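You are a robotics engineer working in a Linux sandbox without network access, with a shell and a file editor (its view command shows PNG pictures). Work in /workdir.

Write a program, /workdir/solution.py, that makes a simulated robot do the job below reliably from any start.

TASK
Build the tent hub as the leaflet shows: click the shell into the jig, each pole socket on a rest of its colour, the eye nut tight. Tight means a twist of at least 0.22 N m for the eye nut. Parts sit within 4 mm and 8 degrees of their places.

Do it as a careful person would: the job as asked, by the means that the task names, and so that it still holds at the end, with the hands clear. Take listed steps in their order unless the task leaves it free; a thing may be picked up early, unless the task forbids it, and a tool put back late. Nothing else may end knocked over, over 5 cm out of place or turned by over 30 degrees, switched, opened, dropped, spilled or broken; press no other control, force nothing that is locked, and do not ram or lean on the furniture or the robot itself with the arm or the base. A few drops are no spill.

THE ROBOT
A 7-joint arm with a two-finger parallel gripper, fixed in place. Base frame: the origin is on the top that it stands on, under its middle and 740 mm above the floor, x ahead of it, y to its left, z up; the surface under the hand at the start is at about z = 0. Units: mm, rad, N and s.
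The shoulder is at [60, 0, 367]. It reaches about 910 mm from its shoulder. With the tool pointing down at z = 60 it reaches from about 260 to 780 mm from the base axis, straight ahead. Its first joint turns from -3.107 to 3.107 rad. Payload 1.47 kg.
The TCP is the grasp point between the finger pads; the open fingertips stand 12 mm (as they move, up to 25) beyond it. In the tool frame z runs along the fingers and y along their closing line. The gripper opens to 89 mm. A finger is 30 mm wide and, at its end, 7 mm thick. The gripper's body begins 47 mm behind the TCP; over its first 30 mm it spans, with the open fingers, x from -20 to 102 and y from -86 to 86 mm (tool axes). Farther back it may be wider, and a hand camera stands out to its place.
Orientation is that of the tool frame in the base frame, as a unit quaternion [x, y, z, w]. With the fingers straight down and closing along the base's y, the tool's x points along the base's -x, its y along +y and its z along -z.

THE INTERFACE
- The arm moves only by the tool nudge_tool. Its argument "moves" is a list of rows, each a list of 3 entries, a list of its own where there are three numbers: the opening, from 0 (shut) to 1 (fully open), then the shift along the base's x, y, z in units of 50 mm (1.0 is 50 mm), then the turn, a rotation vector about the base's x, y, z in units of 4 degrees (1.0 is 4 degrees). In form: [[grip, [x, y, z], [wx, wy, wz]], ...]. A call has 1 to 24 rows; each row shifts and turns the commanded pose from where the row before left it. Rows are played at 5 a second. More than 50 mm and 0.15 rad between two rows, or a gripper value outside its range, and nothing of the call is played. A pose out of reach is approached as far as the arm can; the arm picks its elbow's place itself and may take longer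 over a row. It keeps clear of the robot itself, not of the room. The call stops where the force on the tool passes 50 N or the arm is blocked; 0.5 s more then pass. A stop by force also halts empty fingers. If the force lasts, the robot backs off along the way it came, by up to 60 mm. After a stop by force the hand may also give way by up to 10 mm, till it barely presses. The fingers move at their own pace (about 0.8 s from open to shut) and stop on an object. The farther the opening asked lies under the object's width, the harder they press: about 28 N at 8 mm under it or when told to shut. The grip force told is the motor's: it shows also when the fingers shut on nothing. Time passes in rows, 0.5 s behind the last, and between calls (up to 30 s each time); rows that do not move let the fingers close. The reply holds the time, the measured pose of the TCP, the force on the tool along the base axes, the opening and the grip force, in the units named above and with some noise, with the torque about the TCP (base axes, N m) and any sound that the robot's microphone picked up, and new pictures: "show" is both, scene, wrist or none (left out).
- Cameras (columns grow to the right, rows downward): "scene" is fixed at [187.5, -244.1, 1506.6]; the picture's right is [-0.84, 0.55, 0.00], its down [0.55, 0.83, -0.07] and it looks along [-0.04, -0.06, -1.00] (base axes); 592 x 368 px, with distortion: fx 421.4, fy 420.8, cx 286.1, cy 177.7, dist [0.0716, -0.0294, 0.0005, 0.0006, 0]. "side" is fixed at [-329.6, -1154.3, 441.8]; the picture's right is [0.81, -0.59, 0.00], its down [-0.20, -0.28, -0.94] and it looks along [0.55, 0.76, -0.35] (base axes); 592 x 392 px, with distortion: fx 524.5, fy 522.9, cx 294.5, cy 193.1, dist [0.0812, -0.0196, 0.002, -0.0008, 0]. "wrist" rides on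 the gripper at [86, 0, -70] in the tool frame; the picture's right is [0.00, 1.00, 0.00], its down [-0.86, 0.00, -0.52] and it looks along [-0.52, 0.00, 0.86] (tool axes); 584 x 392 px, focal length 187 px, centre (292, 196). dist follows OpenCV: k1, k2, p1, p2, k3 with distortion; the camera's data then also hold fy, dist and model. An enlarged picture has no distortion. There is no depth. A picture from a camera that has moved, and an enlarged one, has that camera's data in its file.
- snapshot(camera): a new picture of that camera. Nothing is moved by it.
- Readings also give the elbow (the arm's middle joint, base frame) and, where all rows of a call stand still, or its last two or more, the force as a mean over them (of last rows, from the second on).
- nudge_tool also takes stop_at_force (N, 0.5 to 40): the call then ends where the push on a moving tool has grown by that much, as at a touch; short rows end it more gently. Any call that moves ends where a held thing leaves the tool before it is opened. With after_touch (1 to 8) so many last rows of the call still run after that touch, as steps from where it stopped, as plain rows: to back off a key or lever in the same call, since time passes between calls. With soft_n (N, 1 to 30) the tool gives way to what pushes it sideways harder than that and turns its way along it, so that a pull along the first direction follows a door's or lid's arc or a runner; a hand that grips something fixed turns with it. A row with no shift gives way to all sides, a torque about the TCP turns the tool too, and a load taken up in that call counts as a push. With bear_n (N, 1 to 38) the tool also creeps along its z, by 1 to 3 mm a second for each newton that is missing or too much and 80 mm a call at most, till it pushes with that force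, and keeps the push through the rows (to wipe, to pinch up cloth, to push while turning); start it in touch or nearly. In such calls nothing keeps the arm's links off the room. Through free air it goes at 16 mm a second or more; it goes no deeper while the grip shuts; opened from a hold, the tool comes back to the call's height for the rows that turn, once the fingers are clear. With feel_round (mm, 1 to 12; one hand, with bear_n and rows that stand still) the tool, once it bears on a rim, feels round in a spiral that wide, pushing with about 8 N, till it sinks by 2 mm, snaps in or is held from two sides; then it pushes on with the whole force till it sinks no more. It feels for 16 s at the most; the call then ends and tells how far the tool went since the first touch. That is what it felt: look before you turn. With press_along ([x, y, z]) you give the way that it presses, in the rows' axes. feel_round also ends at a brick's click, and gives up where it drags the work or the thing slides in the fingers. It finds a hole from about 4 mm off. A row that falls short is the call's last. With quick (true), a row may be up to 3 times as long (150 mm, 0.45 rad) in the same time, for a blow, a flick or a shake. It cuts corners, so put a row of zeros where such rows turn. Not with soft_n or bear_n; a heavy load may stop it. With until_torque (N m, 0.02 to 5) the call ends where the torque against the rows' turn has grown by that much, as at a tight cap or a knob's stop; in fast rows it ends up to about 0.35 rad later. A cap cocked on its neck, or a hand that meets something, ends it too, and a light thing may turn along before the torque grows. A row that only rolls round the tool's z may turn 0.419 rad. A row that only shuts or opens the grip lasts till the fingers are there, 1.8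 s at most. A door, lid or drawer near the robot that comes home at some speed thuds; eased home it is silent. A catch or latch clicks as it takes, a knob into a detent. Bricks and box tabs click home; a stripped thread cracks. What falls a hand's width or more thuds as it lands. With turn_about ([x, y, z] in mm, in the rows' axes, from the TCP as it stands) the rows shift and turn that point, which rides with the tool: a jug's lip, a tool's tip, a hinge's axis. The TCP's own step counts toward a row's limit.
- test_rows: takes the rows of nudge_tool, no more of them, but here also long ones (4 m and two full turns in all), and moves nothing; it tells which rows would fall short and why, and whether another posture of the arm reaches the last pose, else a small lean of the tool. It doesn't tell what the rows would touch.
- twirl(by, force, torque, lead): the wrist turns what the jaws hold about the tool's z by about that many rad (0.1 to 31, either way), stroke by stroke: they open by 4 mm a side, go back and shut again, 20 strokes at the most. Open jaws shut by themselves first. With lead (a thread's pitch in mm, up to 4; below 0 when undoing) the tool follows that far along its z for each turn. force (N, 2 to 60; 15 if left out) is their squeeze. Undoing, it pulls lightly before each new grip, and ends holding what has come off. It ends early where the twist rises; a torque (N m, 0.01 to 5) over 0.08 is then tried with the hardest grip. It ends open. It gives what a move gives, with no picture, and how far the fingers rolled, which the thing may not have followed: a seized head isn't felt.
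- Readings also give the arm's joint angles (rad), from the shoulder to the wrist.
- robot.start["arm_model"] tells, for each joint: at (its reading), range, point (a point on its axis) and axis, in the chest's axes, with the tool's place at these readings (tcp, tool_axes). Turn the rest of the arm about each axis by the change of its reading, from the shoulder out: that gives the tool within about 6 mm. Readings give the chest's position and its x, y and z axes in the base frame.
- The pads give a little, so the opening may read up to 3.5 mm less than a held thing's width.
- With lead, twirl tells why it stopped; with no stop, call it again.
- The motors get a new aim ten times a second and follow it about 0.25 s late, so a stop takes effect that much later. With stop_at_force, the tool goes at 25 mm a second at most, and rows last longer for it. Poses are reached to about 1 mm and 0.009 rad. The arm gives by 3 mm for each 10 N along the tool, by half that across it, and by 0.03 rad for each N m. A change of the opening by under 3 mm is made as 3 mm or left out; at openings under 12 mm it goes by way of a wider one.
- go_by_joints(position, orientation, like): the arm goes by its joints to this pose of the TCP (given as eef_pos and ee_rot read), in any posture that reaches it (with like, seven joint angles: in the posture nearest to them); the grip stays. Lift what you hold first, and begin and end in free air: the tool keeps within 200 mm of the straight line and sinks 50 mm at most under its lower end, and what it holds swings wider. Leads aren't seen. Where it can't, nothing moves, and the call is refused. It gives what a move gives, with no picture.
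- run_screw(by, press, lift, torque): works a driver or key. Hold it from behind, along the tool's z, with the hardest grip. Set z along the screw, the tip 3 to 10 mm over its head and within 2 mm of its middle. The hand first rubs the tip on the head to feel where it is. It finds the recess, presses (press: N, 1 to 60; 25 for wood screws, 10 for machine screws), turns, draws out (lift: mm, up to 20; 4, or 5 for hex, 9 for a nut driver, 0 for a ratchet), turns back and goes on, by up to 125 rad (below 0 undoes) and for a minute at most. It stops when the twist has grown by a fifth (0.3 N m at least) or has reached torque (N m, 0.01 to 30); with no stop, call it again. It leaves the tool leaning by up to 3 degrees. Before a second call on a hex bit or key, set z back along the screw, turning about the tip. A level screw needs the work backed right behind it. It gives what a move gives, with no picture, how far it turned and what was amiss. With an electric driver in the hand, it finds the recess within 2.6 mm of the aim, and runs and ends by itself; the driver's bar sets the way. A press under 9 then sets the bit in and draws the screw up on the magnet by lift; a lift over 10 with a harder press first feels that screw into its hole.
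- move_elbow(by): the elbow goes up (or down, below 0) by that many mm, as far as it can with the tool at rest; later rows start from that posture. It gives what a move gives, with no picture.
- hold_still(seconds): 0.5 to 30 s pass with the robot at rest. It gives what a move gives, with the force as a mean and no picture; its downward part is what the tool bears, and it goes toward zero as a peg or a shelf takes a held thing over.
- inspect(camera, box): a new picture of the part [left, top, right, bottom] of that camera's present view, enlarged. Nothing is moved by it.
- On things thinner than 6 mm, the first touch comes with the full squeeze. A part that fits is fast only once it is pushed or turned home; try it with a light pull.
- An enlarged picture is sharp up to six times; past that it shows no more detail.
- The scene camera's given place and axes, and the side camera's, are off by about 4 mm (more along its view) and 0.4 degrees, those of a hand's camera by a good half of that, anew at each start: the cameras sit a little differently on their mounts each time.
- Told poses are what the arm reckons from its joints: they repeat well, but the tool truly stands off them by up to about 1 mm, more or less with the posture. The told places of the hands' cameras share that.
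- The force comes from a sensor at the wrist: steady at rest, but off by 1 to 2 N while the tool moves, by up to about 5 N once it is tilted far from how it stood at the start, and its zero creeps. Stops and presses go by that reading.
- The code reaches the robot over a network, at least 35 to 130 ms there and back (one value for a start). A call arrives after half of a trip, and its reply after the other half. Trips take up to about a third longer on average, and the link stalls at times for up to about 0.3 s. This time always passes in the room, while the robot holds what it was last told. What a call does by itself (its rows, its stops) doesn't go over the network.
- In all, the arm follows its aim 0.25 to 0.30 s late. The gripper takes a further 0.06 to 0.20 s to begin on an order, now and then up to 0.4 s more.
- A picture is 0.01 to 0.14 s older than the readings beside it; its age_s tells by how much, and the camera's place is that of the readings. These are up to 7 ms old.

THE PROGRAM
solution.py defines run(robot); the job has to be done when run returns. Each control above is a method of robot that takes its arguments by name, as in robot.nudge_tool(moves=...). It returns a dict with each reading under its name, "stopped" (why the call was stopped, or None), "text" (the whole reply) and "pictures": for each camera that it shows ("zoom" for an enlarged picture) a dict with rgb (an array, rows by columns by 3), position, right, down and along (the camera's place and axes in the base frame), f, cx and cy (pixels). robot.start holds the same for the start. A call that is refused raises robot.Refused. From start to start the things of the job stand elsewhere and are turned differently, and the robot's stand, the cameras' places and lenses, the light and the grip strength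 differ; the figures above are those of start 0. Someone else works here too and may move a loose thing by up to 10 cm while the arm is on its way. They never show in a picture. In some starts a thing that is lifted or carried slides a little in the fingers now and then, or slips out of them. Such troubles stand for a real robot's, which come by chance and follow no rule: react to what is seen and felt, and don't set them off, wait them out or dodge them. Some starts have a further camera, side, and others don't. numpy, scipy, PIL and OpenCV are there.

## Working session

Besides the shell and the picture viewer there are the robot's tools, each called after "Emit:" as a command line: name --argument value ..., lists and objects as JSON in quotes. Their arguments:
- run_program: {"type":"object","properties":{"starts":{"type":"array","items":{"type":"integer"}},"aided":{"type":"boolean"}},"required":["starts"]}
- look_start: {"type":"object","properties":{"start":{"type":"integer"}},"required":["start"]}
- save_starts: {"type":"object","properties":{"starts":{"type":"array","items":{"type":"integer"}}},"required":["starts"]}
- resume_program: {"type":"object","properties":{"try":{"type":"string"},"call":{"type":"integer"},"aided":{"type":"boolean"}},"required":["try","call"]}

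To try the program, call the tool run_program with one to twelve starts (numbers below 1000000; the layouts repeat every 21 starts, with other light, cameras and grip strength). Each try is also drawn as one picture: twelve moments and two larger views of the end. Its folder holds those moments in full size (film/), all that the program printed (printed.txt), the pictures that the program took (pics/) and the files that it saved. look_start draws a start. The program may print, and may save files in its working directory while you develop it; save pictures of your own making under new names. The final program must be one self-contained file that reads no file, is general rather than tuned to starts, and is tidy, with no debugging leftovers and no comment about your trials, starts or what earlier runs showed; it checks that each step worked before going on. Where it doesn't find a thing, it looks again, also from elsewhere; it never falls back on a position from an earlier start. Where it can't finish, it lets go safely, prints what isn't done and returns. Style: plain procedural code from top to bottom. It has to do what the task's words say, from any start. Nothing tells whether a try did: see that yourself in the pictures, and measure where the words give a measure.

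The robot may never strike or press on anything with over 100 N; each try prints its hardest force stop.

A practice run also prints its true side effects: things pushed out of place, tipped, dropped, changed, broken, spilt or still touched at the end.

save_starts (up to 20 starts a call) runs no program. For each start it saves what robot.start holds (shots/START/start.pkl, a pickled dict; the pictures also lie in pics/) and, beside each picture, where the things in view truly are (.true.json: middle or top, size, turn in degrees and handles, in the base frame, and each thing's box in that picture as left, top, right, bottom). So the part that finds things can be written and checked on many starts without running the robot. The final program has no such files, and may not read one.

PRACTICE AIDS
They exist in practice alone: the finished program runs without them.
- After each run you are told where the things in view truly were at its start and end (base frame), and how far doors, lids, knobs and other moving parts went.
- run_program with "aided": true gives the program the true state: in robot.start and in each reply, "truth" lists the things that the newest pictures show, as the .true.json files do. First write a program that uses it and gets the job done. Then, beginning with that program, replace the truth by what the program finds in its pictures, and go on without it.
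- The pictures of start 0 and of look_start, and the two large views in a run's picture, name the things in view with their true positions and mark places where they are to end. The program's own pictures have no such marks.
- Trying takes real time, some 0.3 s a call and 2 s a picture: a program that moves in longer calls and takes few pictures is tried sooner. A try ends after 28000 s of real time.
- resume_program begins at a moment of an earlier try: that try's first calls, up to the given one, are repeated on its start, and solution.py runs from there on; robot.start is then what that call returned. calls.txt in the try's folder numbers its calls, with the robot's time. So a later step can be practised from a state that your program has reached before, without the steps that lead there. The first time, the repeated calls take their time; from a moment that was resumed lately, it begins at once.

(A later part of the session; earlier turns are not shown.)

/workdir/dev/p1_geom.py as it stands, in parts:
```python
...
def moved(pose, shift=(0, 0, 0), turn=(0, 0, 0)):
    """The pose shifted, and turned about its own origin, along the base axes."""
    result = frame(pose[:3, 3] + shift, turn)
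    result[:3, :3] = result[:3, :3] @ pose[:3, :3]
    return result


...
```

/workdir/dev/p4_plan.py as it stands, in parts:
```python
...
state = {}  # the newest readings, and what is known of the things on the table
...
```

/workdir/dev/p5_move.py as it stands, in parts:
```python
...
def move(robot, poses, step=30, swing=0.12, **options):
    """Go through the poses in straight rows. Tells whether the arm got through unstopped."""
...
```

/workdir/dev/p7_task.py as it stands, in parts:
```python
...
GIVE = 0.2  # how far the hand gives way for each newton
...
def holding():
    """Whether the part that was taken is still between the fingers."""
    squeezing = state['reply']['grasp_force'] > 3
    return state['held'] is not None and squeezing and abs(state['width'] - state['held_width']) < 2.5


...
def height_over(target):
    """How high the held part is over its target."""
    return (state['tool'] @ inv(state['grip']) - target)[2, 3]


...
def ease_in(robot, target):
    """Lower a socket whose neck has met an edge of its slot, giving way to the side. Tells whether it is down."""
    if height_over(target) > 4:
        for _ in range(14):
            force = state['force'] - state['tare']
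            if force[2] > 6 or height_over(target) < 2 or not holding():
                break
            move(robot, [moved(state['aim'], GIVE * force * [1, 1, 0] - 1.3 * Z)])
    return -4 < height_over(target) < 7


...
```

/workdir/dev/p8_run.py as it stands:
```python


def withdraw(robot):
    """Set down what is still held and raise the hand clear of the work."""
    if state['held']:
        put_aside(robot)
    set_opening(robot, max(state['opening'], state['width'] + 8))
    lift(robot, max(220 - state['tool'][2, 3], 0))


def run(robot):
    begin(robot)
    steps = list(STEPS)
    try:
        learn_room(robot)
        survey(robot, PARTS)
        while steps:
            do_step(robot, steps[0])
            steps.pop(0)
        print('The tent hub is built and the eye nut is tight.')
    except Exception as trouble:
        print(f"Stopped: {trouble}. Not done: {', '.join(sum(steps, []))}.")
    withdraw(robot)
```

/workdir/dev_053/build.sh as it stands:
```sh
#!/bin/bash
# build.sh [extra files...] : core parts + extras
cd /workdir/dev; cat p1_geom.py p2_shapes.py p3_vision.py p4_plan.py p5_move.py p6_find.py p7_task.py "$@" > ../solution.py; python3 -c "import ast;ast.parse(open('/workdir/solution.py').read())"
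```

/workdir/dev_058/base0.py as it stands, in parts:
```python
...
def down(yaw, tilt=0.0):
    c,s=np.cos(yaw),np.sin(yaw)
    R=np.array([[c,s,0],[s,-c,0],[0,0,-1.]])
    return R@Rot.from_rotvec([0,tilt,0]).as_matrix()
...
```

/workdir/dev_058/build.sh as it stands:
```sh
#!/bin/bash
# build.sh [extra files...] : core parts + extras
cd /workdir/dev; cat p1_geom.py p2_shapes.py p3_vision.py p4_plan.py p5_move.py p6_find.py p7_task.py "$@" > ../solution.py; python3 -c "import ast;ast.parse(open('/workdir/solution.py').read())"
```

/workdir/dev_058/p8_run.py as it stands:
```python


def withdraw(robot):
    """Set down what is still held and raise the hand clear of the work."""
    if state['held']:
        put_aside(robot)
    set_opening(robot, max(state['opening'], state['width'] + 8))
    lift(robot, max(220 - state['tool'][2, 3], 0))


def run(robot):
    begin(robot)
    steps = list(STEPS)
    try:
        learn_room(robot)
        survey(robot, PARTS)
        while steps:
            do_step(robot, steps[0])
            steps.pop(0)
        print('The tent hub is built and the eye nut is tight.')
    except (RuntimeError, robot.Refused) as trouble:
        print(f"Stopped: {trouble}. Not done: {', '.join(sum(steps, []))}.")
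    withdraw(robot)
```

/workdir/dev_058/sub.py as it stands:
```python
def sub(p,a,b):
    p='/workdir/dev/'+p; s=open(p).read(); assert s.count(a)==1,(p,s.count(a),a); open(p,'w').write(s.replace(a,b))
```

```bash
cd /workdir; cat dev/p6_find.py
```

```text
# ---------------------------------------------------------------- knowing where things are

# The parts in the leaflet's order: how many there are, and the mark above which a sighting is trusted.
PARTS = {'shell': (1, 0.36), 'buffer ring': (1, 0.6), 'red socket': (2, 0.45), 'blue socket': (4, 0.45),
         'cover': (1, 0.66), 'washer': (1, 0.57), 'eye nut': (1, 0.41)}
# How far a dropped part's axis may lean from upright, and how it may be turned about that axis (degrees).
RESTING = {'shell': ((0, 14, 28), range(0, 60, 8)), 'buffer ring': (range(0, 91, 18), [0]),
           'red socket': (range(54, 127, 12), [0]), 'blue socket': (range(54, 127, 12), [0]),
           'cover': (range(0, 41, 10), [0]), 'washer': (range(0, 91, 18), [0]),
           'eye nut': ((0, 68, 86, 104, 122), range(0, 180, 30))}
# How far a fit may shift and turn a thing, and at which distances it looks for edges, one after the other.
FLAT = [20, 20, 0.05, 0.001, 0.001, 0.3]
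LEVEL = [5, 5, 0.05, 0.002, 0.002, 0.3], (5, 3, 2, 1.2, 0.8)
LOOSE = [5, 5, 5, 0.2, 0.2, 0.2], (5, 4, 3, 2, 1.5, 1, 0.8)


def station(place, spin=0, pitch=0):
    """The tool pointing down, its camera turned by the spin from outward and raised by the pitch (degrees)."""
    return (frame(place, (heading(outward(place)) + spin * DEG) * Z)
            @ frame(turn=np.pi * X) @ frame(turn=pitch * DEG * Y))


def vantage(place, height, spin):
    """A pose in easy reach, over the place or near it, in which the tool points at the place."""
    spot = SHOULDER + np.clip(radius(place), 320, 600) * outward(place) + height * Z
    lean = np.cross(-Z, unit(place * [1, 1, 0] - spot))
    return moved(station(spot, spin), turn=lean)


def jig_pose():
    return things_named('jig')[0]['pose']


def grounded(places):
    """The places, set on the table, the jig or the socket rest."""
    places = places * [1, 1, 0]
    for thing in things_named('jig') + things_named('socket rest'):
        plate = MODELS[thing['name']]['shape'][:1]
        places[depth(plate, put(inv(thing['pose']), places + Z)) < 0, 2] = plate[0]['corners'][:, 2].max()
    return places


def find_jig(robot):
    """Look for the jig from above the start, then from further places. Gives its rough pose and the views."""
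    views = []
    lift(robot, max(380 - state['tool'][2, 3], 0))
    first = state['tool']
    for swing, inward in ((0, 0), (0, 1), (25, 1), (-25, 1), (55, 1), (-55, 1)):
        if inward:
            place = SHOULDER + put(frame(turn=swing * DEG * Z), 330 * outward(first[:3, 3])) + 420 * Z
            travel(robot, station(place, (heading(first[:3, 0]) - heading(outward(first[:3, 3]))) / DEG))
        views += [take(robot, camera, np.zeros(2), 1) for camera in ('scene', 'wrist')]
        fits = [fit([view], 'jig', pose, FLAT, (8, 5, 3, 2)) for view in views[-2:]
                for _, pose in search([view], 'jig', grid(800, 6) + SHOULDER, 6)]
        if fits and max(good for _, good in fits) > 0.33:
            return max(fits, key=lambda result: result[1])[0], views
    raise RuntimeError('the jig was not found')


def shown(views, name, pose):
    """How well the best of the views bears out a thing at this pose."""
    return max(quality(view, name, pose) * share_seen(view, name, pose) for view in views)


def learn_room(robot):
    """Find the jig and the leaflet, calibrate the wrist camera on the jig and read the colours of its rests."""
    jig, views = find_jig(robot)
    centre = jig[:3, 3]
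    spin = np.angle(np.exp(1j * (heading(state['tool'][:3, 0]) - heading(outward(state['tool'][:3, 3]))))) / DEG
    travel(robot, station(centre + 380 * Z, spin))
    places = grid(300, 8)
    for spin, pitch in ((0, 18), (80, 15), (-80, 15), (150, 15)):
        travel(robot, station(centre + 380 * Z, spin, pitch))
        views += [take(robot, camera, np.zeros(2), 1) for camera in ('scene', 'wrist')]
        found = search(views[-5:], 'leaflet', centre + places[np.linalg.norm(places, axis=1) > 125], 8, facing=centre)
        leaflet = fit(views[-5:], 'leaflet', found[0][1], FLAT, (12, 8, 5, 3))[0]
        if shown(views, 'leaflet', leaflet) > 0.33:
            break
    else:
        raise RuntimeError('the leaflet was not found')
    state['things'] += [dict(name='leaflet', pose=leaflet), dict(name='jig', pose=jig)]

    close = []
    for spin, pitch, height in ((0, 18, 150), (-95, 0, 130), (95, 0, 130), (0, 0, 90)):
        if travel(robot, station(centre + height * Z, spin, pitch)):
            close.append(look(robot, put(jig, corners_of('jig')), 25))
    found = search(close, 'jig', centre + grid(36, 3), 3) if len(close) > 2 else []
    if found:
        jig, state['fix']['wrist'] = calibrate(close, found[0][1])
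    if not found or np.median([quality(view, 'jig', jig) for view in close]) < 0.25:
        raise RuntimeError('the jig could not be measured')
    far = [dict(view, pose=view['pose'] @ state['fix']['wrist']) for view in views[1::2]]
    fits = [fit(far, 'leaflet', moved(leaflet, shift), FLAT, (12, 8, 5, 3, 2))[0] for shift in grid(17, 12)]
    things_named('leaflet')[0]['pose'] = max([leaflet] + fits, key=lambda pose: shown(far, 'leaflet', pose))
    things_named('jig')[0]['pose'] = jig
    rests = put(jig, 104 * around(SIXTHS[:, None] + np.linspace(-0.12, 0.12, 7)) + 17 * Z)
    colours = np.sum([sample(view['rgb'], project(view, rests)) * in_sight(view, rests)[..., None]
                      for view in close], (0, 2))
    reds = np.argsort(colours[:, 2] / colours[:, 0])[:2]
    state['rests'] = ['red socket' if i in reds else 'blue socket' for i in range(6)]


def missing():
    return [name for name, (count, _) in PARTS.items() if len(things_named(name)) < count]


def forget(thing):
    """Take a part off the known things, noting where it was last."""
    state['things'] = others(thing)
    state['lost'][thing['name']] = middle_of(thing['name'], thing['pose']) * [1, 1, 0]


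def overlaps(name, pose, margin=5):
    """Whether a part at this pose would be where another one is known to be."""
    def inside(a, b):
        return np.mean(depth(MODELS[a[0]]['shape'], put(inv(a[1]) @ b[1], MODELS[b[0]]['painted'])) < margin) > 0.3
    return any(inside((t['name'], t['pose']), (name, pose)) or inside((name, pose), (t['name'], t['pose']))
               for t in state['things'] if t['name'] in PARTS)


def mark_of(sighting):
    return sighting[0]


def doubts(name, middle):
    """How often the part has been looked for at this place in vain."""
    return sum(name == other and np.linalg.norm((middle - place)[:2]) < 15 for other, place in state['doubted'])


def adopt(sightings, lowest):
    """Add the best sightings of missing parts to the known things."""
    for mark, name, pose in sorted(sightings, key=mark_of, reverse=True):
        middle = middle_of(name, pose)
        if mark > lowest + 0.1 * min(doubts(name, middle), 1) and name in missing() and not overlaps(name, pose):
            state['things'].append(dict(name=name, pose=pose))
            if abs(middle[2]) < 12 and not grounded(middle[None])[0, 2]:
                state['table'].append(middle)


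def scan(view):
    """Sightings of the missing parts in a view, as (mark, name, pose)."""
    places = jig_pose()[:3, 3] + grid(640, 3)
    places = places[(radius(places) < 950) & in_sight(view, places)]
    sightings = []
    for name in missing():
        for score, pose in search([view], name, grounded(places), 3, 2 * PARTS[name][0] + 1):
            pose, good = fit([view], name, pose, [5, 5, 0.3, 0.01, 0.01, 0.3], (4, 3, 2, 1.5))
            unseen = max(0.85 - share_seen(view, name, pose), 0)
            sightings.append(((score + good) / 2 - PARTS[name][1] - unseen, name, pose))
    return sightings


def find_board(view):
    """Keep the best sighting of the socket rest, which is in the way of the fingers."""
    places = grid(480, 6)
    places = jig_pose()[:3, 3] + places[np.linalg.norm(places, axis=1) > 170]
    for score, pose in search([view], 'socket rest', places, 6):
        pose, good = max((fit([view], 'socket rest', pose @ frame(turn=turn * Z), FLAT, (8, 5, 3, 2))
                          for turn in (0, np.pi)),
                         key=lambda result: result[1])
        if (score + good) / 2 > max([0.42] + [t['mark'] for t in things_named('socket rest')]):
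            state['things'] = [t for t in state['things'] if t['name'] != 'socket rest']
            state['things'].append(dict(name='socket rest', pose=pose, mark=(score + good) / 2))


def survey(robot, wanted, spin=0):
    """Look over the table patch by patch, from several places and with both cameras, for the wanted parts."""
    table, sightings = things_named('leaflet')[0]['pose'].copy(), []
    table[:3, 3] = jig_pose()[:3, 3]
    patches = put(table, [(x, y, 0) for x in (0, -220, 220, -440, 440) for y in (-140, 100)])
    for along, turn, camera in ((-300, 0, 'wrist'), (0, 0, 'wrist'), (300, 0, 'wrist'), (300, 0, 'scene'),
                                (-300, 90, 'scene'), (-300, 90, 'wrist'), (300, -90, 'wrist')):
        place = put(table, along * X)
        board_sure = state['surveyed'] or any(t['mark'] > 0.55 for t in things_named('socket rest'))
        if board_sure and not set(wanted) & set(missing()):
            break
        if not travel(robot, vantage(place, 360, spin + turn)):
            continue
        if not board_sure:
            find_board(take(robot, camera, np.zeros(2), 1))
        for patch in patches:
            near = abs(put(inv(table), patch)[0] - along) < 170
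            useful = near == (camera == 'wrist') and in_sight(camera_view(camera), patch[None])[0]
            if useful and set(wanted) & set(missing()):
                sightings += scan(look(robot, patch[None], 165, camera))
                adopt(sightings, 0)
    adopt(sightings, -0.1)
    state['surveyed'] = True


def likely_places(views, name, centre, reach):
    """The places round the centre where a part can rest and the views show its colour and some edges."""
    places = np.vstack([centre + grid(reach, 3) + height * Z for height in range(0, 84, 4)])
    room = room_near(centre, 1, state['things'])
    places = places[(places[:, 2] < 30) | (clearance(room, places[:, None] - 25 * Z, 0) < MODELS[name]['size'])]
    for thing in state['things']:
        places = places[depth(MODELS[thing['name']]['shape'], put(inv(thing['pose']), places)) > -1]
    marks = []
    for view in views:
        colour, edges = (cv2.GaussianBlur(np.float32(image), (0, 0), 6 / pixel_size(view, centre))
                         for image in (tinted(name, view['rgb']), np.linalg.norm(edge_field(view, 1), axis=-1)))
        marks.append(map_coordinates(colour * edges, project(view, places).T[::-1], order=1))
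    return places[np.argsort(-np.sqrt(marks).mean(0))[:6000]]


def any_attitudes(name):
    """The ways in which a part may have come to rest, with its middle at the origin."""
    leans, spins = RESTING[name]
    middle, step = frame(-middle_of(name, np.eye(4))), 5 / MODELS[name]['size']
    return [frame(turn=turn * Z) @ frame(turn=lean * DEG * Y) @ frame(turn=spin * DEG * Z) @ middle
            for lean in leans for spin in (spins if lean or name != 'eye nut' else range(0, 180, 12))
            for turn in np.linspace(0, 2 * np.pi, int(2 * np.pi * np.sin(lean * DEG) / step) + 1, endpoint=False)]


def refined(views, name, pose):
    """The sighting of a part near this pose, as (mark, name, pose)."""
    pose = fit(views, name, pose, [8, 8, 8, 0.3, 0.3, 0.3], (5, 4, 3, 3, 2, 1.5, 1))[0]
    marks = [quality(view, name, pose) * min(share_seen(view, name, pose) / 0.7, 1) for view in views]
    sunk = max(-put(pose, corners_of(name))[:, 2].min(), 0)
    possible = sunk < 6 and not overlaps(name, pose, 1)
    return possible * np.mean(marks) - min(PARTS[name][1], 0.55), name, moved(pose, sunk * Z)


def locate(views, name, centre, reach):
    """The best sighting of a part that lies anyhow within reach of the centre, as (mark, name, pose)."""
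    for view in views:
        view['screens'] += [(MODELS[t['name']]['shape'], t['pose']) for t in state['things'] if t['name'] in PARTS]
        for twin in things_named(name):
            pixels = project(view, put(twin['pose'], corners_of(name))).round().clip(-9999, 9999)
            cv2.fillConvexPoly(view['rgb'], cv2.convexHull(np.int32(pixels)), 0)
    found = search(views, name, likely_places(views, name, centre, reach), 3, 10, any_attitudes(name))
    best = max((refined(views, name, pose) for _, pose in found), key=mark_of, default=(-1, name, frame(centre)))
    middle = middle_of(name, np.eye(4))
    for step in np.vstack([np.eye(6), -np.eye(6)] * 2) * [0.3, 0.3, 0.3, 4, 4, 4]:
        start = best[2] @ frame(middle + step[3:], step[:3]) @ frame(-middle)
        best = max(best, refined(views, name, start), key=mark_of)
    return best


def knocked_away(views):
    """Update the loose parts that the views show. Forget those that have left their places, and give their names."""
    names = []
    for thing in [t for t in state['things'] if t['name'] in PARTS and 'seated' not in t]:
        fits = [refit(view, thing, 0) for view in views if share_seen(view, thing['name'], thing['pose']) > 0.8]
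        thing['pose'], good = max(fits, key=lambda result: result[1], default=(thing['pose'], 1))
        if good < 0.28:
            forget(thing)
            names.append(thing['name'])
    return names


def views_round(robot, place, height, spin, reach):
    """Views of a place from three sides."""
    views, state['opening'] = [], 89
    for turn in (100, 0, -100):
        if travel(robot, vantage(place, height, spin + turn)):
            stay(robot)
            views.append(look(robot, place[None], reach))
    return views


def seek(robot, name, attempt):
    """Look for a missing part, and for any that it has knocked away: round the place where it was lost,
    in doubt once more from nearer, and then over the whole table."""
    place, spin, wanted = state['lost'].get(name), (0, 40, -40)[attempt % 3], [name]
    views = [] if place is None else views_round(robot, place, 220, spin, 150)
    if len(views) > 1:
        wanted += knocked_away(views)
        for other in wanted:
            mark, _, pose = locate(views, other, place, 150)
            middle = middle_of(other, pose)
            near = views_round(robot, middle, 150, spin + 50, 70) if -0.2 < mark < -0.04 else []
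            if len(near) > 1:
                mark, _, pose = locate(near, other, middle * [1, 1, 0], 40)
            if mark > -0.1 + 0.025 * doubts(other, middle):
                state['things'].append(dict(name=other, pose=pose))
    if set(wanted) & set(missing()):
        survey(robot, wanted, spin)


def shine(view, socket, unseen=0.03):
    """How much fine light and shade there is where a socket at this pose has its steel ball."""
    ball = put(socket, -40.2 * Z)
    if not in_sight(view, ball[None] + 9 * Z)[0]:
        return unseen
    tone, scale = view['tone'].mean(2), pixel_size(view, ball)
    detail = cv2.GaussianBlur(tone, (0, 0), 0.7 / scale) - cv2.GaussianBlur(tone, (0, 0), 3 / scale)
    return np.sqrt(np.mean(sample(detail, project(view, ball) + grid(7, 0.7)[None, :, :2] / scale) ** 2))


def refit(view, thing, reach):
    """The best pose of a thing near where it was, and the quality of that fit."""
    name, pose = thing['name'], thing['pose']
    starts = [(pose, 0.04)]
    if name == 'socket rest':
        starts = [(pose @ frame(x * X, turn * Z), 0.06 * (x == 0) + 0.02 * (turn == 0))
                  for x in (0, -41, 41) for turn in (0, np.pi)]
    elif reach:
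        places = grounded(middle_of(name, pose) + grid(reach, 2))
        starts += [(start, 0) for _, start in search([view], name, places, 2, 3)]
    fits = [(*fit([view], name, start, *LEVEL), bonus) for start, bonus in starts]
    pose, good, _ = max(fits, key=lambda result: result[1] + result[2])
    if reach and 'socket' in name:
        ends = (pose, good, 0.04), (*fit([view], name, pose @ frame(32.3 * Z, np.pi * Y), *LEVEL), 0)
        pose, good, _ = max(ends, key=lambda end: end[1] + end[2] + 5 * min(shine(view, end[0]), 0.05))
    if name != 'socket rest':
        loose, better = fit([view], name, pose, *LOOSE)
        sunk = max(-put(loose, corners_of(name))[:, 2].min(), 0)
        leans = np.linalg.norm(loose[2, :3] - pose[2, :3]) > 4 * DEG
        if better > good + (0.06 if leans and sunk < 2 else 0.17):
            return moved(loose, sunk * Z), better
    return pose, good


def examine(robot, thing):
    """Look closely at a loose part and at its neighbours. A part that isn't there is forgotten."""
    name = thing['name']
    view = look(robot, put(thing['pose'], corners_of(name)), 40)
    pose, good = refit(view, thing, 30)
    glare = np.mean(sample(view['rgb'], edges_of(view, name, pose, 2)[1][None]).min(-1) > 245)
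    if good < 0.28 * (1 - glare) or share_seen(view, name, pose) < 0.4:
        state['doubted'].append((name, middle_of(name, thing['pose'])))
        forget(thing)
        return False
    thing['pose'] = pose
    for other in others(thing):
        movable = other['name'] in (*PARTS, 'socket rest') and not other.get('seated')
        if movable and share_seen(view, other['name'], other['pose']) > 0.45:
            pose, good = refit(view, other, 0)
            if good > (0.25 if other['name'] == 'socket rest' else 0.35):
                other['pose'] = pose
    return True


def alike(pose, seat):
    return np.linalg.norm((pose - seat)[:3, 3]) < 3.5 and pose[:3, 2] @ seat[:3, 2] > np.cos(6 * DEG)


def in_place(robot, thing, seat):
    """Whether a picture shows the part in its seat, and not missing, reversed or cocked on the post."""
    name, least = thing['name'], 0.3
    view = look(robot, put(seat, corners_of(name)), 20)
    view['screens'] += [(MODELS[t['name']]['shape'], t['pose']) for t in others(thing) if t.get('seated')]
    view['edges only'] = True
    if 'socket' not in name:
        cocked = max(fit([view], name, moved(seat, 10 * Z, 0.45 * way), *LOOSE)[1] for way in around(SIXTHS))
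        least = max(0.45, cocked - 0.2)
    pose, good = fit([view], name, seat, [3, 3, 0.2, 0.01, 0.01, 0.05], (4, 3, 2, 1.2, 0.8))
    return good > least and alike(pose, seat) and ('socket' not in name or shine(view, pose, 1) > 0.05)


def examine_held(robot):
    """Measure how the held part sits in the fingers. Tells whether it was seen there."""
    name, pose = state['held']['name'], inv(state['grip'])
    view = look(robot, put(state['tool'] @ pose, corners_of(name)), 10)
    stretch = np.diag([1, GRIPS[name][0] / state['width'] if name == 'buffer ring' else 1, 1, 1])
    view.update({'pose': stretch @ state['mount'] @ state['fix']['wrist'], 'edges only': True,
                 'screens': [(hand_shape(state['width'])[1:], stretch)]})
    sunk = [fit([view], name, moved(pose, -slide * state['tool'][2, :3]), [0.2] * 3 + [0.005] * 3, (1.5, 1, 0.7, 0.5))
            for slide in np.arange(0, 13, 1.5)]
    snug, good = max(sunk, key=lambda result: result[1] + 0.04 * (result is sunk[0]))
    shifts, pad = grid(15, 1.5)[:, [0, 2, 1]], (fingertip(state['width']) - 5) * Z
    starts = []
    for pitch in np.arange(-30, 31, 6) * DEG:
        turned = frame(pad, pitch * Y) @ frame(-pad) @ pose
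        scores = agreement(view, name, turned, shifts, 1.5) - 0.008 * np.linalg.norm(shifts, axis=1)
        starts.append((scores.max(), moved(turned, shifts[scores.argmax()])))
    starts = [snug] + [start for _, start in sorted(starts, key=lambda start: -start[0])[:3]]
    slid, better = max((fit([view], name, start, [1, 0.5, 1, 0.02, 0.05, 0.05], (2.5, 1.5, 1, 0.7, 0.5))
                        for start in starts),
                       key=lambda result: result[1] - 0.012 * np.linalg.norm(gap(pose, result[0])[0]))
    if max(good, better) > 0.25:
        state['grip'] = inv(slid if better > good + 0.1 else snug)
    return max(good, better) > 0.25
```

```bash
cd /workdir; sed -n '/^CHECKPOINT handle shell/,/^CHECKPOINT handle buffer/p' runs/061_start138/trace.txt | cut -c1-190; cat dev/x12.py dev/resume.txt; cat dev/p5_move.py; grep -n "" runs/061_start138/calls.txt | sed -n '198,210p'
```

```text
CHECKPOINT handle shell call 28
  > plan_pick shell seat cost 1.8 [ 640.  -265.8   58.3] tilt 0.0 yaw 3.1 op 25.8 (0.6s)
29 go_by   t87 [ 640.8 -267.2  117.4] F [-0.1, 0.2, -0.2] T 0.01 w 88.7 0.2 [-0.44  0.83  0.    1.44 -0.    0.87 -0.48]  
30 nudge 1  t88 [ 640.8 -267.1  117.3] F [0.0, 0.3, -0.3] T 0.01 w 25.6 0.1   mean force: [-0.07, 0.22, -0.27]
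31 picture 18 wrist zoom 2.2
  > refit shell q 0.51 [ 640.8 -266.5    0. ] tilt 0.1 yaw 42.8 moved [ 0.7 -0.7 -0. ] (0.9s)
  > refit eye nut q 0.39 [ 526.3 -465.9   14.8] tilt 76.3 yaw 125.6 moved [ 1.2 -0.1 -0. ] (0.0s)
  > plan_pick shell seat cost 0.3 [ 640.7 -266.5   58.3] tilt 0.0 yaw 2.8 op 25.8 (0.6s)
32 nudge 1  t91 [ 641.6 -267.5  117.4] F [-0.1, 0.3, -0.1] T 0.01 w 25.6 0.2   
33 nudge 4 {'stop_at_force': 6} t93 [ 641.8 -267.5   78.9] F [-0.3, 0.1, -0.1] T 0.02 w 25.6 0.0   
34 nudge 1  t94 [ 641.7 -267.5   79.2] F [-0.2, 0.1, 0.0] T 0.01 w 25.6 0.1   
35 nudge 1  t95 [ 642.3 -266.4   79.2] F [-0.3, 0.1, -0.1] T 0.01 w 25.6 0.0   
36 nudge 1  t96 [ 642.2 -266.4   79.2] F [-0.2, 0.0, -0.2] T 0.01 w 25.6 0.1   
37 nudge 9 {'stop_at_force': 4} t98 [ 642.4 -267.    58.4] F [-0.2, 0.1, 0.0] T 0.01 w 25.6 0.0   
38 nudge 1  t99 [ 642.4 -266.9   58.4] F [-0.1, 0.2, 0.1] T 0.01 w 14.0 27.7   mean force: [-0.22, 0.14, 0.04]
39 nudge 4  t101 [ 641.4 -266.6   92.9] F [-0.3, 0.0, -1.4] T 0.01 w 14.0 28.1   
  > pick shell seat True (2.4s)
40 go_by   t104 [ 453.2 -113.   121.3] F [0.0, -0.1, -1.1] T 0.02 w 14.0 27.8 [-0.3   0.22  0.02  2.47 -0.01  0.46 -0.87]  
41 picture 19 wrist zoom 2.5
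  > examine_held shell True [-0.3 -0.  59.4] change [-0.1 -0.   1.4] turn [-0.   0.1  0. ] q [0.37 0.53 0.53 0.41] (1.0s)
42 nudge 1  t106 [ 454.1 -113.6  121.5] F [-0.2, 0.1, -1.2] T 0.01 w 14.0 27.7   
43 nudge 5 {'stop_at_force': 8} t108 [ 454.1 -113.    80.6] F [-0.2, 0.1, -1.1] T 0.01 w 14.0 27.9   
44 nudge 1  t109 [ 453.8 -112.9   80.8] F [-0.1, 0.1, -1.1] T 0.01 w 14.0 28.0   
45 nudge 10 {'stop_at_force': 4} t112 [ 453.7 -112.5   68.7] F [-0.8, 0.4, 0.6] T 0.0 w 13.7 28.3  stopped in row 9: the force on the tool changed by as much a 
  > set_down left 4.7 part [ 451.8 -112.4    8.9] tilt 0.1 yaw 74.4 target [ 451.6 -112.5    4.2] tilt 0.0 yaw 74.4 (0.0s)
46 nudge 1  t112 [ 453.7 -112.5   68.7] F [-1.5, 0.6, 2.5] T 0.0 w 13.7 27.6   
47 nudge 1  t113 [ 453.7 -112.5   68.6] F [-2.1, 0.4, 6.6] T 0.01 w 13.7 27.5   
48 nudge 1  t114 [ 453.6 -112.5   68.6] F [-2.1, 1.7, 8.9] T -0.02 w 13.7 27.7   
49 nudge 1  t115 [ 453.7 -112.4   68.5] F [-3.3, 0.3, 13.3] T 0.0 w 13.7 27.5   
50 nudge 1  t116 [ 453.7 -112.5   68.5] F [-3.7, 1.8, 15.6] T -0.03 w 13.7 27.9   
51 nudge 1  t117 [ 453.6 -112.5   68.5] F [-3.1, 1.2, 17.1] T -0.03 w 13.7 28.0   
52 nudge 1  t118 [ 453.6 -112.4   68.4] F [-3.4, 1.0, 21.0] T -0.02 w 13.7 27.6   
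53 nudge 1  t119 [ 453.7 -112.4   67.3] F [-3.8, 1.0, 21.3] T -0.05 w 13.7 27.5   heard: snap
54 nudge 1  t120 [ 453.7 -112.4   67.3] F [-0.1, 0.2, 0.3] T -0.02 w 13.7 28.3   
55 nudge 1  t120 [ 453.7 -112.4   67.3] F [0.9, -0.1, -2.6] T 0.0 w 13.7 27.9   
56 nudge 1  t121 [ 453.7 -112.4   67.3] F [0.6, -0.2, -3.0] T 0.08 w 13.7 28.2   
57 nudge 1  t122 [ 453.7 -112.4   67.3] F [1.2, -0.2, -5.9] T -0.02 w 13.7 28.0   
58 nudge 1  t123 [ 453.7 -112.4   67.3] F [-1.0, 0.4, -0.3] T 0.05 w 13.7 27.8   
59 nudge 1  t124 [ 453.8 -112.5   67.3] F [-0.3, 0.2, 0.0] T 0.02 w 22.0 0.1   mean force: [-0.45, 0.19, -0.08]
60 nudge 5  t126 [ 453.4 -112.   125.1] F [-0.1, 0.0, -0.5] T 0.01 w 22.0 0.1   
  > plan_pick buffer ring seat cost 7.5 [ 800.3 -366.5   37. ] tilt 42.0 yaw -30.1 op 48 (0.6s)
CHECKPOINT handle buffer ring call 60
def run(robot):
    import glob, os
    r = robot.hold_still(seconds=0.5)
    wanted = [l.split() for l in open('/workdir/dev/resume.txt') if l.strip()]
    def off(w):
        s = _pickle.load(open('/workdir/runs/%s/cp%s.pkl' % tuple(w[:2]), 'rb'))
        return np.abs(s['joints'] - r['joint angles']).max()
    w = min(wanted, key=off); print('resume', w, off(w))
    RESUME(robot, '/workdir/runs/%s/cp%s.pkl' % tuple(w[:2]), int(w[2]))
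    assert off(w) < 0.06
    steps = list(STEPS)
    if len(w) > 3: steps = steps[:int(w[3])]
    while all(sum(bool(t.get('seated')) for t in things_named(n)) == PARTS[n][0] for n in steps[0]): steps.pop(0)
    for step in steps:
        do_step(robot, step)
    CHECKPOINT(robot, 'done')
    print('done')
058_start118 316 316


# ---------------------------------------------------------------- moving and looking

WRIST_CAMERA = (85.7, 0, -69.8)


def note(reply):
    """Keep a reply's readings, and whether the shell was last heard to snap in or to pop out."""
    tool = frame(reply['eef_pos'] + state['bias'], Rotation.from_quat(reply['ee_rot']).as_rotvec())
    heard = reply['text'].partition('heard:')[2]
    state.update(reply=reply, tool=tool, joints=np.array(reply['joint angles']), width=reply['gripper_width'],
                 force=np.array(reply['contact_force']),
                 clicked='snap' in heard or state['clicked'] and 'pop' not in heard)
    if reply['stopped']:
        state['aim'] = tool
    return reply


def move(robot, poses, step=30, swing=0.12, **options):
    """Go through the poses in straight rows. Tells whether the arm got through unstopped."""
    rows = []
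    for pose in poses:
        shift, turn = gap(state['aim'], pose)
        count = int(np.ceil(max(np.linalg.norm(shift) / step, np.linalg.norm(turn) / swing) - 1e-3))
        places = np.linspace(state['aim'][:3, 3], pose[:3, 3], count + 1).round(1)  # the arm takes steps of 0.1 mm
        rows += [[state['opening'] / 89, (way / 50).tolist(), (turn / count / 4 / DEG).tolist()]
                 for way in np.diff(places, axis=0)]
        state['aim'] = pose
    return not any(note(robot.nudge_tool(moves=rows[i:i + 24], **options))['stopped'] for i in range(0, len(rows), 24))


def stay(robot, count=1, **options):
    return note(robot.nudge_tool(moves=[[state['opening'] / 89, [0, 0, 0], [0, 0, 0]]] * count, **options))


def set_opening(robot, opening):
    state['opening'] = float(np.clip(opening, 0, 89))
    stay(robot)


def lift(robot, height, **options):
    return move(robot, [moved(state['aim'], height * Z)], **options)


def settle(robot, pose, point):
    """Correct small lags of the joints, so that the point, which rides with the tool, is over its place."""
    local = put(inv(pose), point)
    for _ in range(3):
        miss = point - put(state['tool'], local)
        if np.hypot(*miss[:2]) < 0.5 or not move(robot, [moved(state['aim'], 0.6 * miss * [1, 1, 0])]):
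            return


def travel(robot, goal, joints=None):
    """Go to the goal round everything that is known. Tells whether the tool got there."""
    held = state['held']
    load = put(inv(state['grip']), corners_of(held['name'])) if held else np.zeros((1, 3))
    way = route(goal, postures(goal[None])[0][0] if joints is None else joints, load)
    if way is None:
        state['refused'].append(goal)
        return False
    up, legs, down = way
    if np.abs(up[-1] - state['tool']).max() > 2 and not move(robot, up):
        return False
    for pose, angles in legs:
        try:
            note(robot.go_by_joints(position=(pose[:3, 3] - state['bias']).tolist(), like=angles.tolist(),
                                    orientation=Rotation.from_matrix(pose[:3, :3]).as_quat().tolist()))
        except robot.Refused:
            state['refused'].append(goal)
            return False
        if state['reply']['stopped']:
            return False
        state['aim'] = pose
    return move(robot, down)


def camera_view(camera):
    """Where a camera is now, as a view without a picture."""
    picture = state['cameras'][camera]
    pose = state['tool'] @ state['mount'] if camera == 'wrist' else axes_of(picture)
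    return dict(pose=pose @ state['fix'][camera], f=picture['f'], centre=np.array([picture['cx'], picture['cy']]),
                size=np.array(picture['rgb'].shape[1::-1]), screens=[])


def take(robot, camera, centre, zoom):
    """An enlarged view round a pixel of the camera."""
    size = camera_view(camera)['size']
    half = size / 2 / np.clip(zoom, 1, 6)
    centre = np.clip(centre, half, size - half)
    picture = robot.inspect(camera=camera,
                            box=np.round([*(centre - half), *(centre + half)]).tolist())['pictures']['zoom']
    screens = [(MODELS[t['name']]['shape'], t['pose']) for t in things_named('leaflet') + things_named('stand')]
    return view_of(picture, axes_of(picture) @ state['fix'][camera],
                   screens + [(hand_shape(state['width'])[1:], state['tool'])])


def look(robot, points, margin, camera='wrist'):
    """A view that holds the points and a margin round them."""
    whole = camera_view(camera)
    pixels = project(whole, points)
    span = np.ptp(pixels, axis=0) + 2 * margin / pixel_size(whole, points.mean(0))
    return take(robot, camera, (pixels.min(0) + pixels.max(0)) / 2, (whole['size'] / span).min())
198:198 345.3 s nudge_tool
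199:199 346.2 s nudge_tool
200:200 347.1 s nudge_tool
201:201 348.1 s nudge_tool
202:202 349.9 s nudge_tool
203:203 350.1 s inspect
204:204 355.6 s go_by_joints
205:205 357.0 s nudge_tool
206:206 357.9 s nudge_tool
207:207 358.0 s inspect
208:208 359.9 s nudge_tool
209:209 362.1 s nudge_tool
210:210 363.0 s nudge_tool
```

```bash
cd /workdir; cat dev/hooks.py; grep -n "def seats_for" -A28 dev/p4_plan.py; grep -n "shell" dev/p2_shapes.py
```

```text
# ---- development hooks
import pickle as _pickle, time as _time, re as _re
_LOG = []
_calls = [0]
_truth = {}
_say = open('trace.txt', 'w')
def SAY(*a): print(*a, file=_say, flush=True)
def _p(pose): return '%s tilt %.1f yaw %.1f' % (pose[:3, 3].round(1), np.arccos(np.clip(abs(pose[2, 2]), 0, 1)) / DEG, heading(pose[:3, 0] if abs(pose[2,2])>.7 else pose[:3, 2]) / DEG)
_NAMES = {'hub shell': 'shell', 'hub cover': 'cover', 'thick washer': 'washer', 'red pole socket': 'red socket', 'blue pole socket': 'blue socket'}
def TRUTH():
    for t in state['things']: SAY('   thing', t['name'], _p(t['pose']), t.get('mark', ''))
def CHECKPOINT(robot, label):
    SAY('CHECKPOINT', label, 'call', _calls[0])
    _pickle.dump({k: v for k, v in state.items() if k not in ('reply', 'cameras')}, open('cp%d.pkl' % _calls[0], 'wb'))
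class _Robot:
    def __init__(self, robot): self.r = robot; self.start = robot.start; self.Refused = robot.Refused
    def __getattr__(self, name):
        def call(**kw):
            _calls[0] += 1; _after()
            try: r = getattr(self.r, name)(**kw)
            except self.r.Refused as e:
                SAY(_calls[0], name, 'REFUSED', e); _calls[0] -= 1; raise
            if 'eef_pos' in r:
                extra = [l for l in r['text'].split('\n') if not _re.match(r"time_s|eef_pos|ee_rot|contact_f|torque:|gripper_w|grasp_f|joint|elbow|chest|stopped in|truth", l)]
                opts = {k: (np.round(v, 2) if np.ndim(v) else round(v, 2)) for k, v in kw.items() if k not in ('moves', 'position', 'orientation', 'like')}
                SAY(_calls[0], name[:5], len(kw.get('moves', [])) or '', opts or '', 't%.0f' % r['time_s'], np.array(r['eef_pos']), 'F', r['contact_force'], 'T', r['torque'][2], 'w', r['gripper_width'], r['grasp_force'],
                    np.round(r['joint angles'], 2) if name == 'go_by_joints' else '', (r['stopped'] or '')[:60], ' | '.join(extra)[:300])
            for t in r.get('truth', []) if isinstance(r.get('truth'), list) else []:
                _truth.setdefault('all', {})[(t['name'], tuple(t['centre']))] = t
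            if 'truth' in r: _truth['last'] = r['truth']
            return r
        return call
def _things(): return [dict(name=t['name'], pose=t['pose'].copy(), seated=t.get('seated'), held=t is state['held']) for t in state['things']]
def _after():
    if _LOG and 'after' not in _LOG[-1]: _LOG[-1]['after'] = dict(things=_things(), grip=state.get('grip'))
_take = take
def take(robot, camera, centre, zoom):
    v = _take(robot, camera, centre, zoom)
    _LOG.append(dict(camera=camera, call=_calls[0], tool=state['tool'].copy(), width=state['width'], pose=v['pose'].copy(), fix=state['fix'][camera].copy(),
                     f=v['f'], centre=v['centre'], joints=state['joints'], things=_things(),
                     held=state['held'] and state['held']['name'], grip=state.get('grip'), truth=_truth.get('last')))
    SAY(_calls[0], 'picture', len(_LOG) - 1, camera, 'zoom %.1f' % zoom)
    return v
def _wrap(name, before=None, after=None):
    f = globals()[name]
    def g(*a, **k):
        t0 = _time.process_time(); b = before(*a, **k) if before else None
        r = f(*a, **k)
        s = after(r, b, *a, **k) if after else ''
        if s is not None: SAY('  >', name, s, '(%.1fs)' % (_time.process_time() - t0))
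        return r
    globals()[name] = g
_wrap('refit', None, lambda r, b, view, thing, reach: '%s q %.2f %s moved %s' % (thing['name'], r[1], _p(r[0]), (r[0] - thing['pose'])[:3, 3].round(1)))
_wrap('examine_held', lambda robot: inv(state['grip']), lambda r, b, robot: '%s %s %s change %s turn %s q %s' % (state['held']['name'], r, inv(state['grip'])[:3, 3].round(1), gap(b, inv(state['grip']))[0].round(1), (gap(b, inv(state['grip']))[1] / DEG).round(1), np.round([_qs[-11], max(_qs[-11:-2]), *_qs[-2:]], 2)))
def _slide(b):
    name = state['held']['name']; out = ''
    for t in _truth.get('last') or []:
        mid = middle_of(name, state['tool'] @ b) if name != 'eye nut' else put(state['tool'] @ b, 25.7 * Z)
        if _NAMES.get(t['name'], t['name']) == name and np.linalg.norm(np.array(t['centre']) - mid) < 45:
            d = np.array(t['centre']) - mid
            out += ' TRUE d %s tool %s tilt %s tooltilt %.0f' % (d.round(1), (d @ state['tool'][:3, :3]).round(1), t.get('tilt'), np.arccos(-state['tool'][2, 2]) / DEG)
    return out
_wrap('examine_held', lambda robot: inv(state['grip']), lambda r, b, robot: _slide(b) or None)
_wrap('tighten', None, lambda r, b, robot, axis: 'end %s' % r.round(1))
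_wrap('plan_pick', None, lambda r, b, thing, errand: '%s %s cost %.1f %s op %s' % (thing['name'], errand, r[0], r[1] is not None and _p(r[1]), r[3]))
_wrap('route', None, lambda r, b, *a: 'NONE' if r is None else None)
_wrap('survey', None, lambda r, b, *a: 'missing %s' % missing())
_wrap('locate', None, lambda r, b, views, name, c, reach: '%s mark %.2f %s' % (name, r[0], r[2] is not None and _p(r[2])))
_wrap('learn_room', None, lambda r, b, robot: 'jig %s fix %s %s' % (_p(jig_pose()), state['fix']['wrist'][:3, 3].round(1), state['rests']))
_wrap('in_place', None, lambda r, b, robot, thing, seat: '%s %s q %.2f off %s turn %s' % (thing['name'], r, _lastfit[1], gap(seat, _lastfit[0])[0].round(1), (gap(seat, _lastfit[0])[1] / DEG).round(1)))
_wrap('set_down', None, lambda r, b, robot, target, entry: 'left %.1f part %s target %s' % (height_over(target), _p(state['tool'] @ inv(state['grip'])), _p(target)))
_wrap('adopt', lambda s, l: list(state['things']), lambda r, b, s, l: ' | '.join('%s %s' % (t['name'], _p(t['pose'])) for t in state['things'] if not any(t is o for o in b)) + ' best left: %s' % [(round(m, 2), n, p[:3, 3].round()) for m, n, p in sorted(s, key=lambda x: -x[0]) if n in missing() and not overlaps(n, p)][:2])
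_wrap('handle', lambda robot, thing, errand: CHECKPOINT(robot, 'handle ' + thing['name']), lambda *a: None)
_wrap('pick', None, lambda r, b, robot, thing, errand: '%s %s %s' % (thing['name'], errand, r))
_wrap('plan_push', None, lambda r, b, thing: '%s %s' % (thing['name'], r and (_p(r[0]), r[2][:3, 3].round(), r[3][:3, 3].round())))
_lastfit = [None, 0]; _qs = []
_fit = fit
def fit(*a):
    _lastfit[:] = _fit(*a); _qs.append(_lastfit[1]); return tuple(_lastfit)
_lastq = [0]
_quality = quality
def quality(*a):
    _lastq[0] = _quality(*a); return _lastq[0]
_run = run
def run(robot):
    np.set_printoptions(precision=2, suppress=True, linewidth=200, legacy='1.25')
    try:
        _run(_Robot(robot))
    finally:
        _pickle.dump(state.get('cameras'), open('cameras.pkl', 'wb'))
        _after()
        _pickle.dump(dict(log=_LOG, state={k: v for k, v in state.items() if k not in ('cameras', 'reply')}), open('log.pkl', 'wb'))
def RESUME(robot, path, at):
    state.clear(); state.update(_pickle.load(open(path, 'rb')))
    state['cameras'] = _pickle.load(open(path.rsplit('/', 1)[0] + '/cameras.pkl', 'rb'))
    _calls[0] = at + 1
    state.setdefault('tried', []); state.setdefault('clicked', True)
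    if state.get("held") is None and robot.start["gripper_width"] < 10: state["opening"] = 0
    stay(robot)
255:def seats_for(name):
256-    """The poses in which the part is in its place on the jig."""
257-    jig = things_named('jig')[0]['pose']
258-    if 'socket' not in name:
259-        return [jig @ frame(STACK[name] * Z)]
260-    seats = [jig @ frame(turn=angle * Z) @ frame([69, 0, 26], 91.5 * DEG * Y)
261-             for angle, colour in zip(SIXTHS, state['rests']) if colour == name]
262-    return [seat for seat in seats if all(np.linalg.norm((t['pose'] - seat)[:3, 3]) > 20
263-                                          for t in state['things'] if t.get('seated'))]
264-
265-
266-def spun(poses, step):
267-    """Each of the poses, turned about its own axis in steps of so many degrees."""
268-    return np.array([pose @ frame(turn=angle * DEG * Z) for pose in poses for angle in range(0, 360, step)])
269-
270-
271-def free_spots(thing):
272-    """Places on the table, between the jig and where parts have lain, that have room around them."""
273-    jig = things_named('jig')[0]['pose'][:3, 3]
274-    spots = np.array([(jig + share * (place - jig)) * [1, 1, 0] for place in state['table'] for share in (1, 0.8, 0.6)])
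275-    room = room_near(jig, 4, others(thing))
276-    free = clearance(room, spots[:, None] + 2 * Z, 0)
277-    cost = np.abs(radius(spots) - 490) / 60 + 150 / (free - MODELS[thing['name']]['size']).clip(1)
278-    return spots[np.argsort(cost)[:6]]
279-
280-
281-def targets_for(thing, errand):
282-    """The part's poses for an errand, their costs and the room around them. The errand is to 'seat' it,
283-    to 'stand' it up on the table or to 'shift' it to a free spot."""
21:def shell_shape():
65:    'shell': model(shell_shape(), spots(30, 25), 48, 60),
```

```bash
cd /workdir/dev; cp -r /workdir/dev /workdir/dev_061; python3 - <<'E'
from sub import sub
sub('p7_task.py', '''    """Lower a socket whose neck has met an edge of its slot, giving way to the side. Tells whether it is down."""
    if height_over(target) > 4:
        for _ in range(14):
            force = state['force'] - state['tare']
            if force[2] > 6 or height_over(target) < 2 or not holding():
                break
            move(robot, [moved(state['aim'], GIVE * force * [1, 1, 0] - 1.3 * Z)])
''', '''    """Lower a socket whose neck has met an edge of its slot, stepping off that edge. Tells whether it is down."""
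    across = np.cross(Z, target[:3, 2])
    if height_over(target) > 4:
        for _ in range(22):
            side, up = np.array([across, Z]) @ (state['force'] - state['tare'])
            on_edge = up > 4 and abs(side) > 0.8
            if up > 6 and not on_edge or height_over(target) < 2 or not holding():
                break
            move(robot, [moved(state['aim'], np.clip(0.4 * side, -0.8, 0.8) * across - (not on_edge) * 1.3 * Z)])
''')
E
echo "061_start138 203 203 3" > resume.txt; ./build.sh x12.py hooks.py
```

```text
(no output)
```

Emit:
resume_program --try "061_start138" --call 203

```text
start 138: the program ran to its end; ended at 437 s after 67 calls; force stops 0; side effects: none; picture: runs/062_start138/film.png
truly, at the start (base frame, mm): buffer ring middle [806.0, -368.0, 9.0], turned 27.0 degrees; blue pole socket middle [209.0, 321.0, 9.0], turned -127.0 degrees; blue pole socket middle [289.0, -258.0, 9.0], turned -5.0 degrees; blue pole socket middle [237.0, -15.0, 17.0], turned -81.0 degrees; blue pole socket middle [303.0, -110.0, 9.0], turned 92.0 degrees; red pole socket middle [413.0, 122.0, 9.0], turned 150.0 degrees; red pole socket middle [301.0, 224.0, 9.0], turned 152.0 degrees; hub cover middle [462.0, -339.0, 9.0], turned 98.0 degrees; thick washer middle [724.0, -310.0, 4.0], turned 60.0 degrees; hub shell middle [640.0, -267.0, 33.0], turned 43.0 degrees; eye nut middle [510.0, -449.0, 9.0], turned -143.0 degrees; leaflet middle [702.0, 67.0, 133.0], turned -38.0 degrees; socket rest middle [225.0, 79.0, 9.0], turned -53.0 degrees
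truly, at the end (base frame, mm): buffer ring middle [453.0, -113.0, 26.0], turned 41.0 degrees; blue pole socket middle [403.0, -65.0, 26.0], turned 134.0 degrees; blue pole socket middle [519.0, -94.0, 26.0], turned 14.0 degrees; blue pole socket middle [502.0, -161.0, 26.0], turned -46.0 degrees; blue pole socket middle [469.0, -45.0, 26.0], turned 74.0 degrees; red pole socket middle [435.0, -180.0, 26.0], turned -107.0 degrees; red pole socket middle [386.0, -132.0, 26.0], turned -167.0 degrees; hub cover middle [462.0, -339.0, 9.0], turned 98.0 degrees; thick washer middle [724.0, -310.0, 4.0], turned 60.0 degrees; hub shell middle [453.0, -113.0, 38.0], turned 78.0 degrees; eye nut middle [510.0, -449.0, 9.0], turned -143.0 degrees; leaflet middle [702.0, 67.0, 133.0], turned -38.0 degrees; socket rest middle [225.0, 79.0, 9.0], turned -53.0 degrees
resume ['061_start138', '203', '203', '3'] 0.0020000000000000018
done
```

```bash
cd /workdir; grep -A14 "set_down" runs/062_start138/trace.txt | cut -c1-150 | head -50
```

```text
  > set_down left 14.3 part [470.8 -45.9  40.3] tilt 88.4 yaw 74.4 target [470.6 -46.   26. ] tilt 88.5 yaw 74.4 (0.0s)
224 nudge 1  t382 [473.3 -41.4  60.8] F [-0.8, 0.2, 2.9] T -0.01 w 18.0 18.4   
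225 nudge 1  t383 [473.3 -41.4  60.7] F [-1.7, 0.6, 5.4] T -0.04 w 18.0 18.7   
226 nudge 1  t384 [473.  -41.2  60.6] F [-0.9, -0.3, 5.0] T -0.02 w 18.0 18.3   
227 nudge 1  t385 [472.6 -41.3  60.3] F [-0.4, 0.8, 4.8] T -0.01 w 18.0 19.0   
228 nudge 1  t386 [470.7 -40.8  56.6] F [-1.4, 0.0, 0.2] T -0.03 w 18.0 18.8   
229 nudge 1  t386 [470.6 -40.7  55.9] F [-0.9, 0.3, 0.4] T -0.01 w 18.0 18.7   
230 nudge 1  t387 [470.7 -40.9  54.4] F [-0.1, 0.0, 0.0] T 0.01 w 18.0 18.8   
231 nudge 1  t388 [470.5 -40.7  53.1] F [0.0, -0.2, -0.1] T 0.01 w 18.0 18.6   
232 nudge 1  t389 [470.5 -40.6  52. ] F [0.3, -0.1, -0.1] T 0.01 w 18.0 18.1   
233 nudge 1  t390 [470.4 -40.9  50.6] F [0.5, -0.2, 0.2] T 0.0 w 18.0 18.3   
234 nudge 1  t391 [470.6 -41.   50. ] F [0.2, -0.3, 1.5] T -0.08 w 18.0 18.9   
235 nudge 1  t392 [470.9 -41.2  49.3] F [-0.6, -0.1, 3.6] T -0.19 w 18.0 18.7   
236 nudge 1  t392 [471.  -41.2  48.8] F [-0.3, -0.7, 4.2] T -0.24 w 18.0 18.7   
237 nudge 1  t393 [470.8 -41.   47.6] F [-0.5, -0.8, 5.2] T -0.25 w 18.0 18.6   
--
  > set_down left 0.9 part [ 501.6 -161.    26.9] tilt 88.7 yaw -45.8 target [ 500.2 -161.8   26. ] tilt 88.5 yaw -45.6 (0.0s)
260 nudge 1  t430 [ 509.  -169.4   49.1] F [0.6, -0.9, -0.1] T 0.01 w 25.9 0.1   mean force: [1.02, -0.65, -0.03]
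261 nudge 5  t432 [ 509.1 -169.2  108.4] F [0.6, -0.8, -0.4] T 0.0 w 25.9 0.0   
262 picture 5 wrist zoom 2.7
  > in_place blue socket True q 0.55 off [ 0.6  1.7 -0. ] turn [-0.6 -0.5 -1.3] (0.0s)
263 go_by   t434 [ 452.8 -112.7  150.2] F [-0.2, 0.0, 0.5] T 0.01 w 25.9 0.2 [-0.3   0.06  0.02  2.65 -0.01  0.22  0.01]  
264 nudge 1  t436 [ 453.2 -112.8  150.3] F [-0.1, 0.0, 0.6] T 0.01 w 88.7 0.0   mean force: [-0.07, -0.05, 0.6]
265 picture 6 wrist zoom 4.2
  > in_place red socket True q 0.49 off [-0.5 -0.8  0. ] turn [-0.1  0.4 -1.9] (0.1s)
266 picture 7 wrist zoom 4.9
  > in_place red socket True q 0.50 off [-0.3 -0.6  0. ] turn [-0.3  0.1 -2.3] (0.1s)
267 picture 8 wrist zoom 4.9
  > in_place blue socket True q 0.47 off [-1.6  1.7  0.1] turn [ 0.3 -0.1 -0.5] (0.1s)
268 picture 9 wrist zoom 3.1
  > in_place blue socket True q 0.51 off [-0.4  1.3  0. ] turn [-0.2 -0.1 -1.6] (0.0s)
```

```bash
cd /workdir/dev; ./build.sh p8_run.py hooks.py
```

```text
(no output)
```

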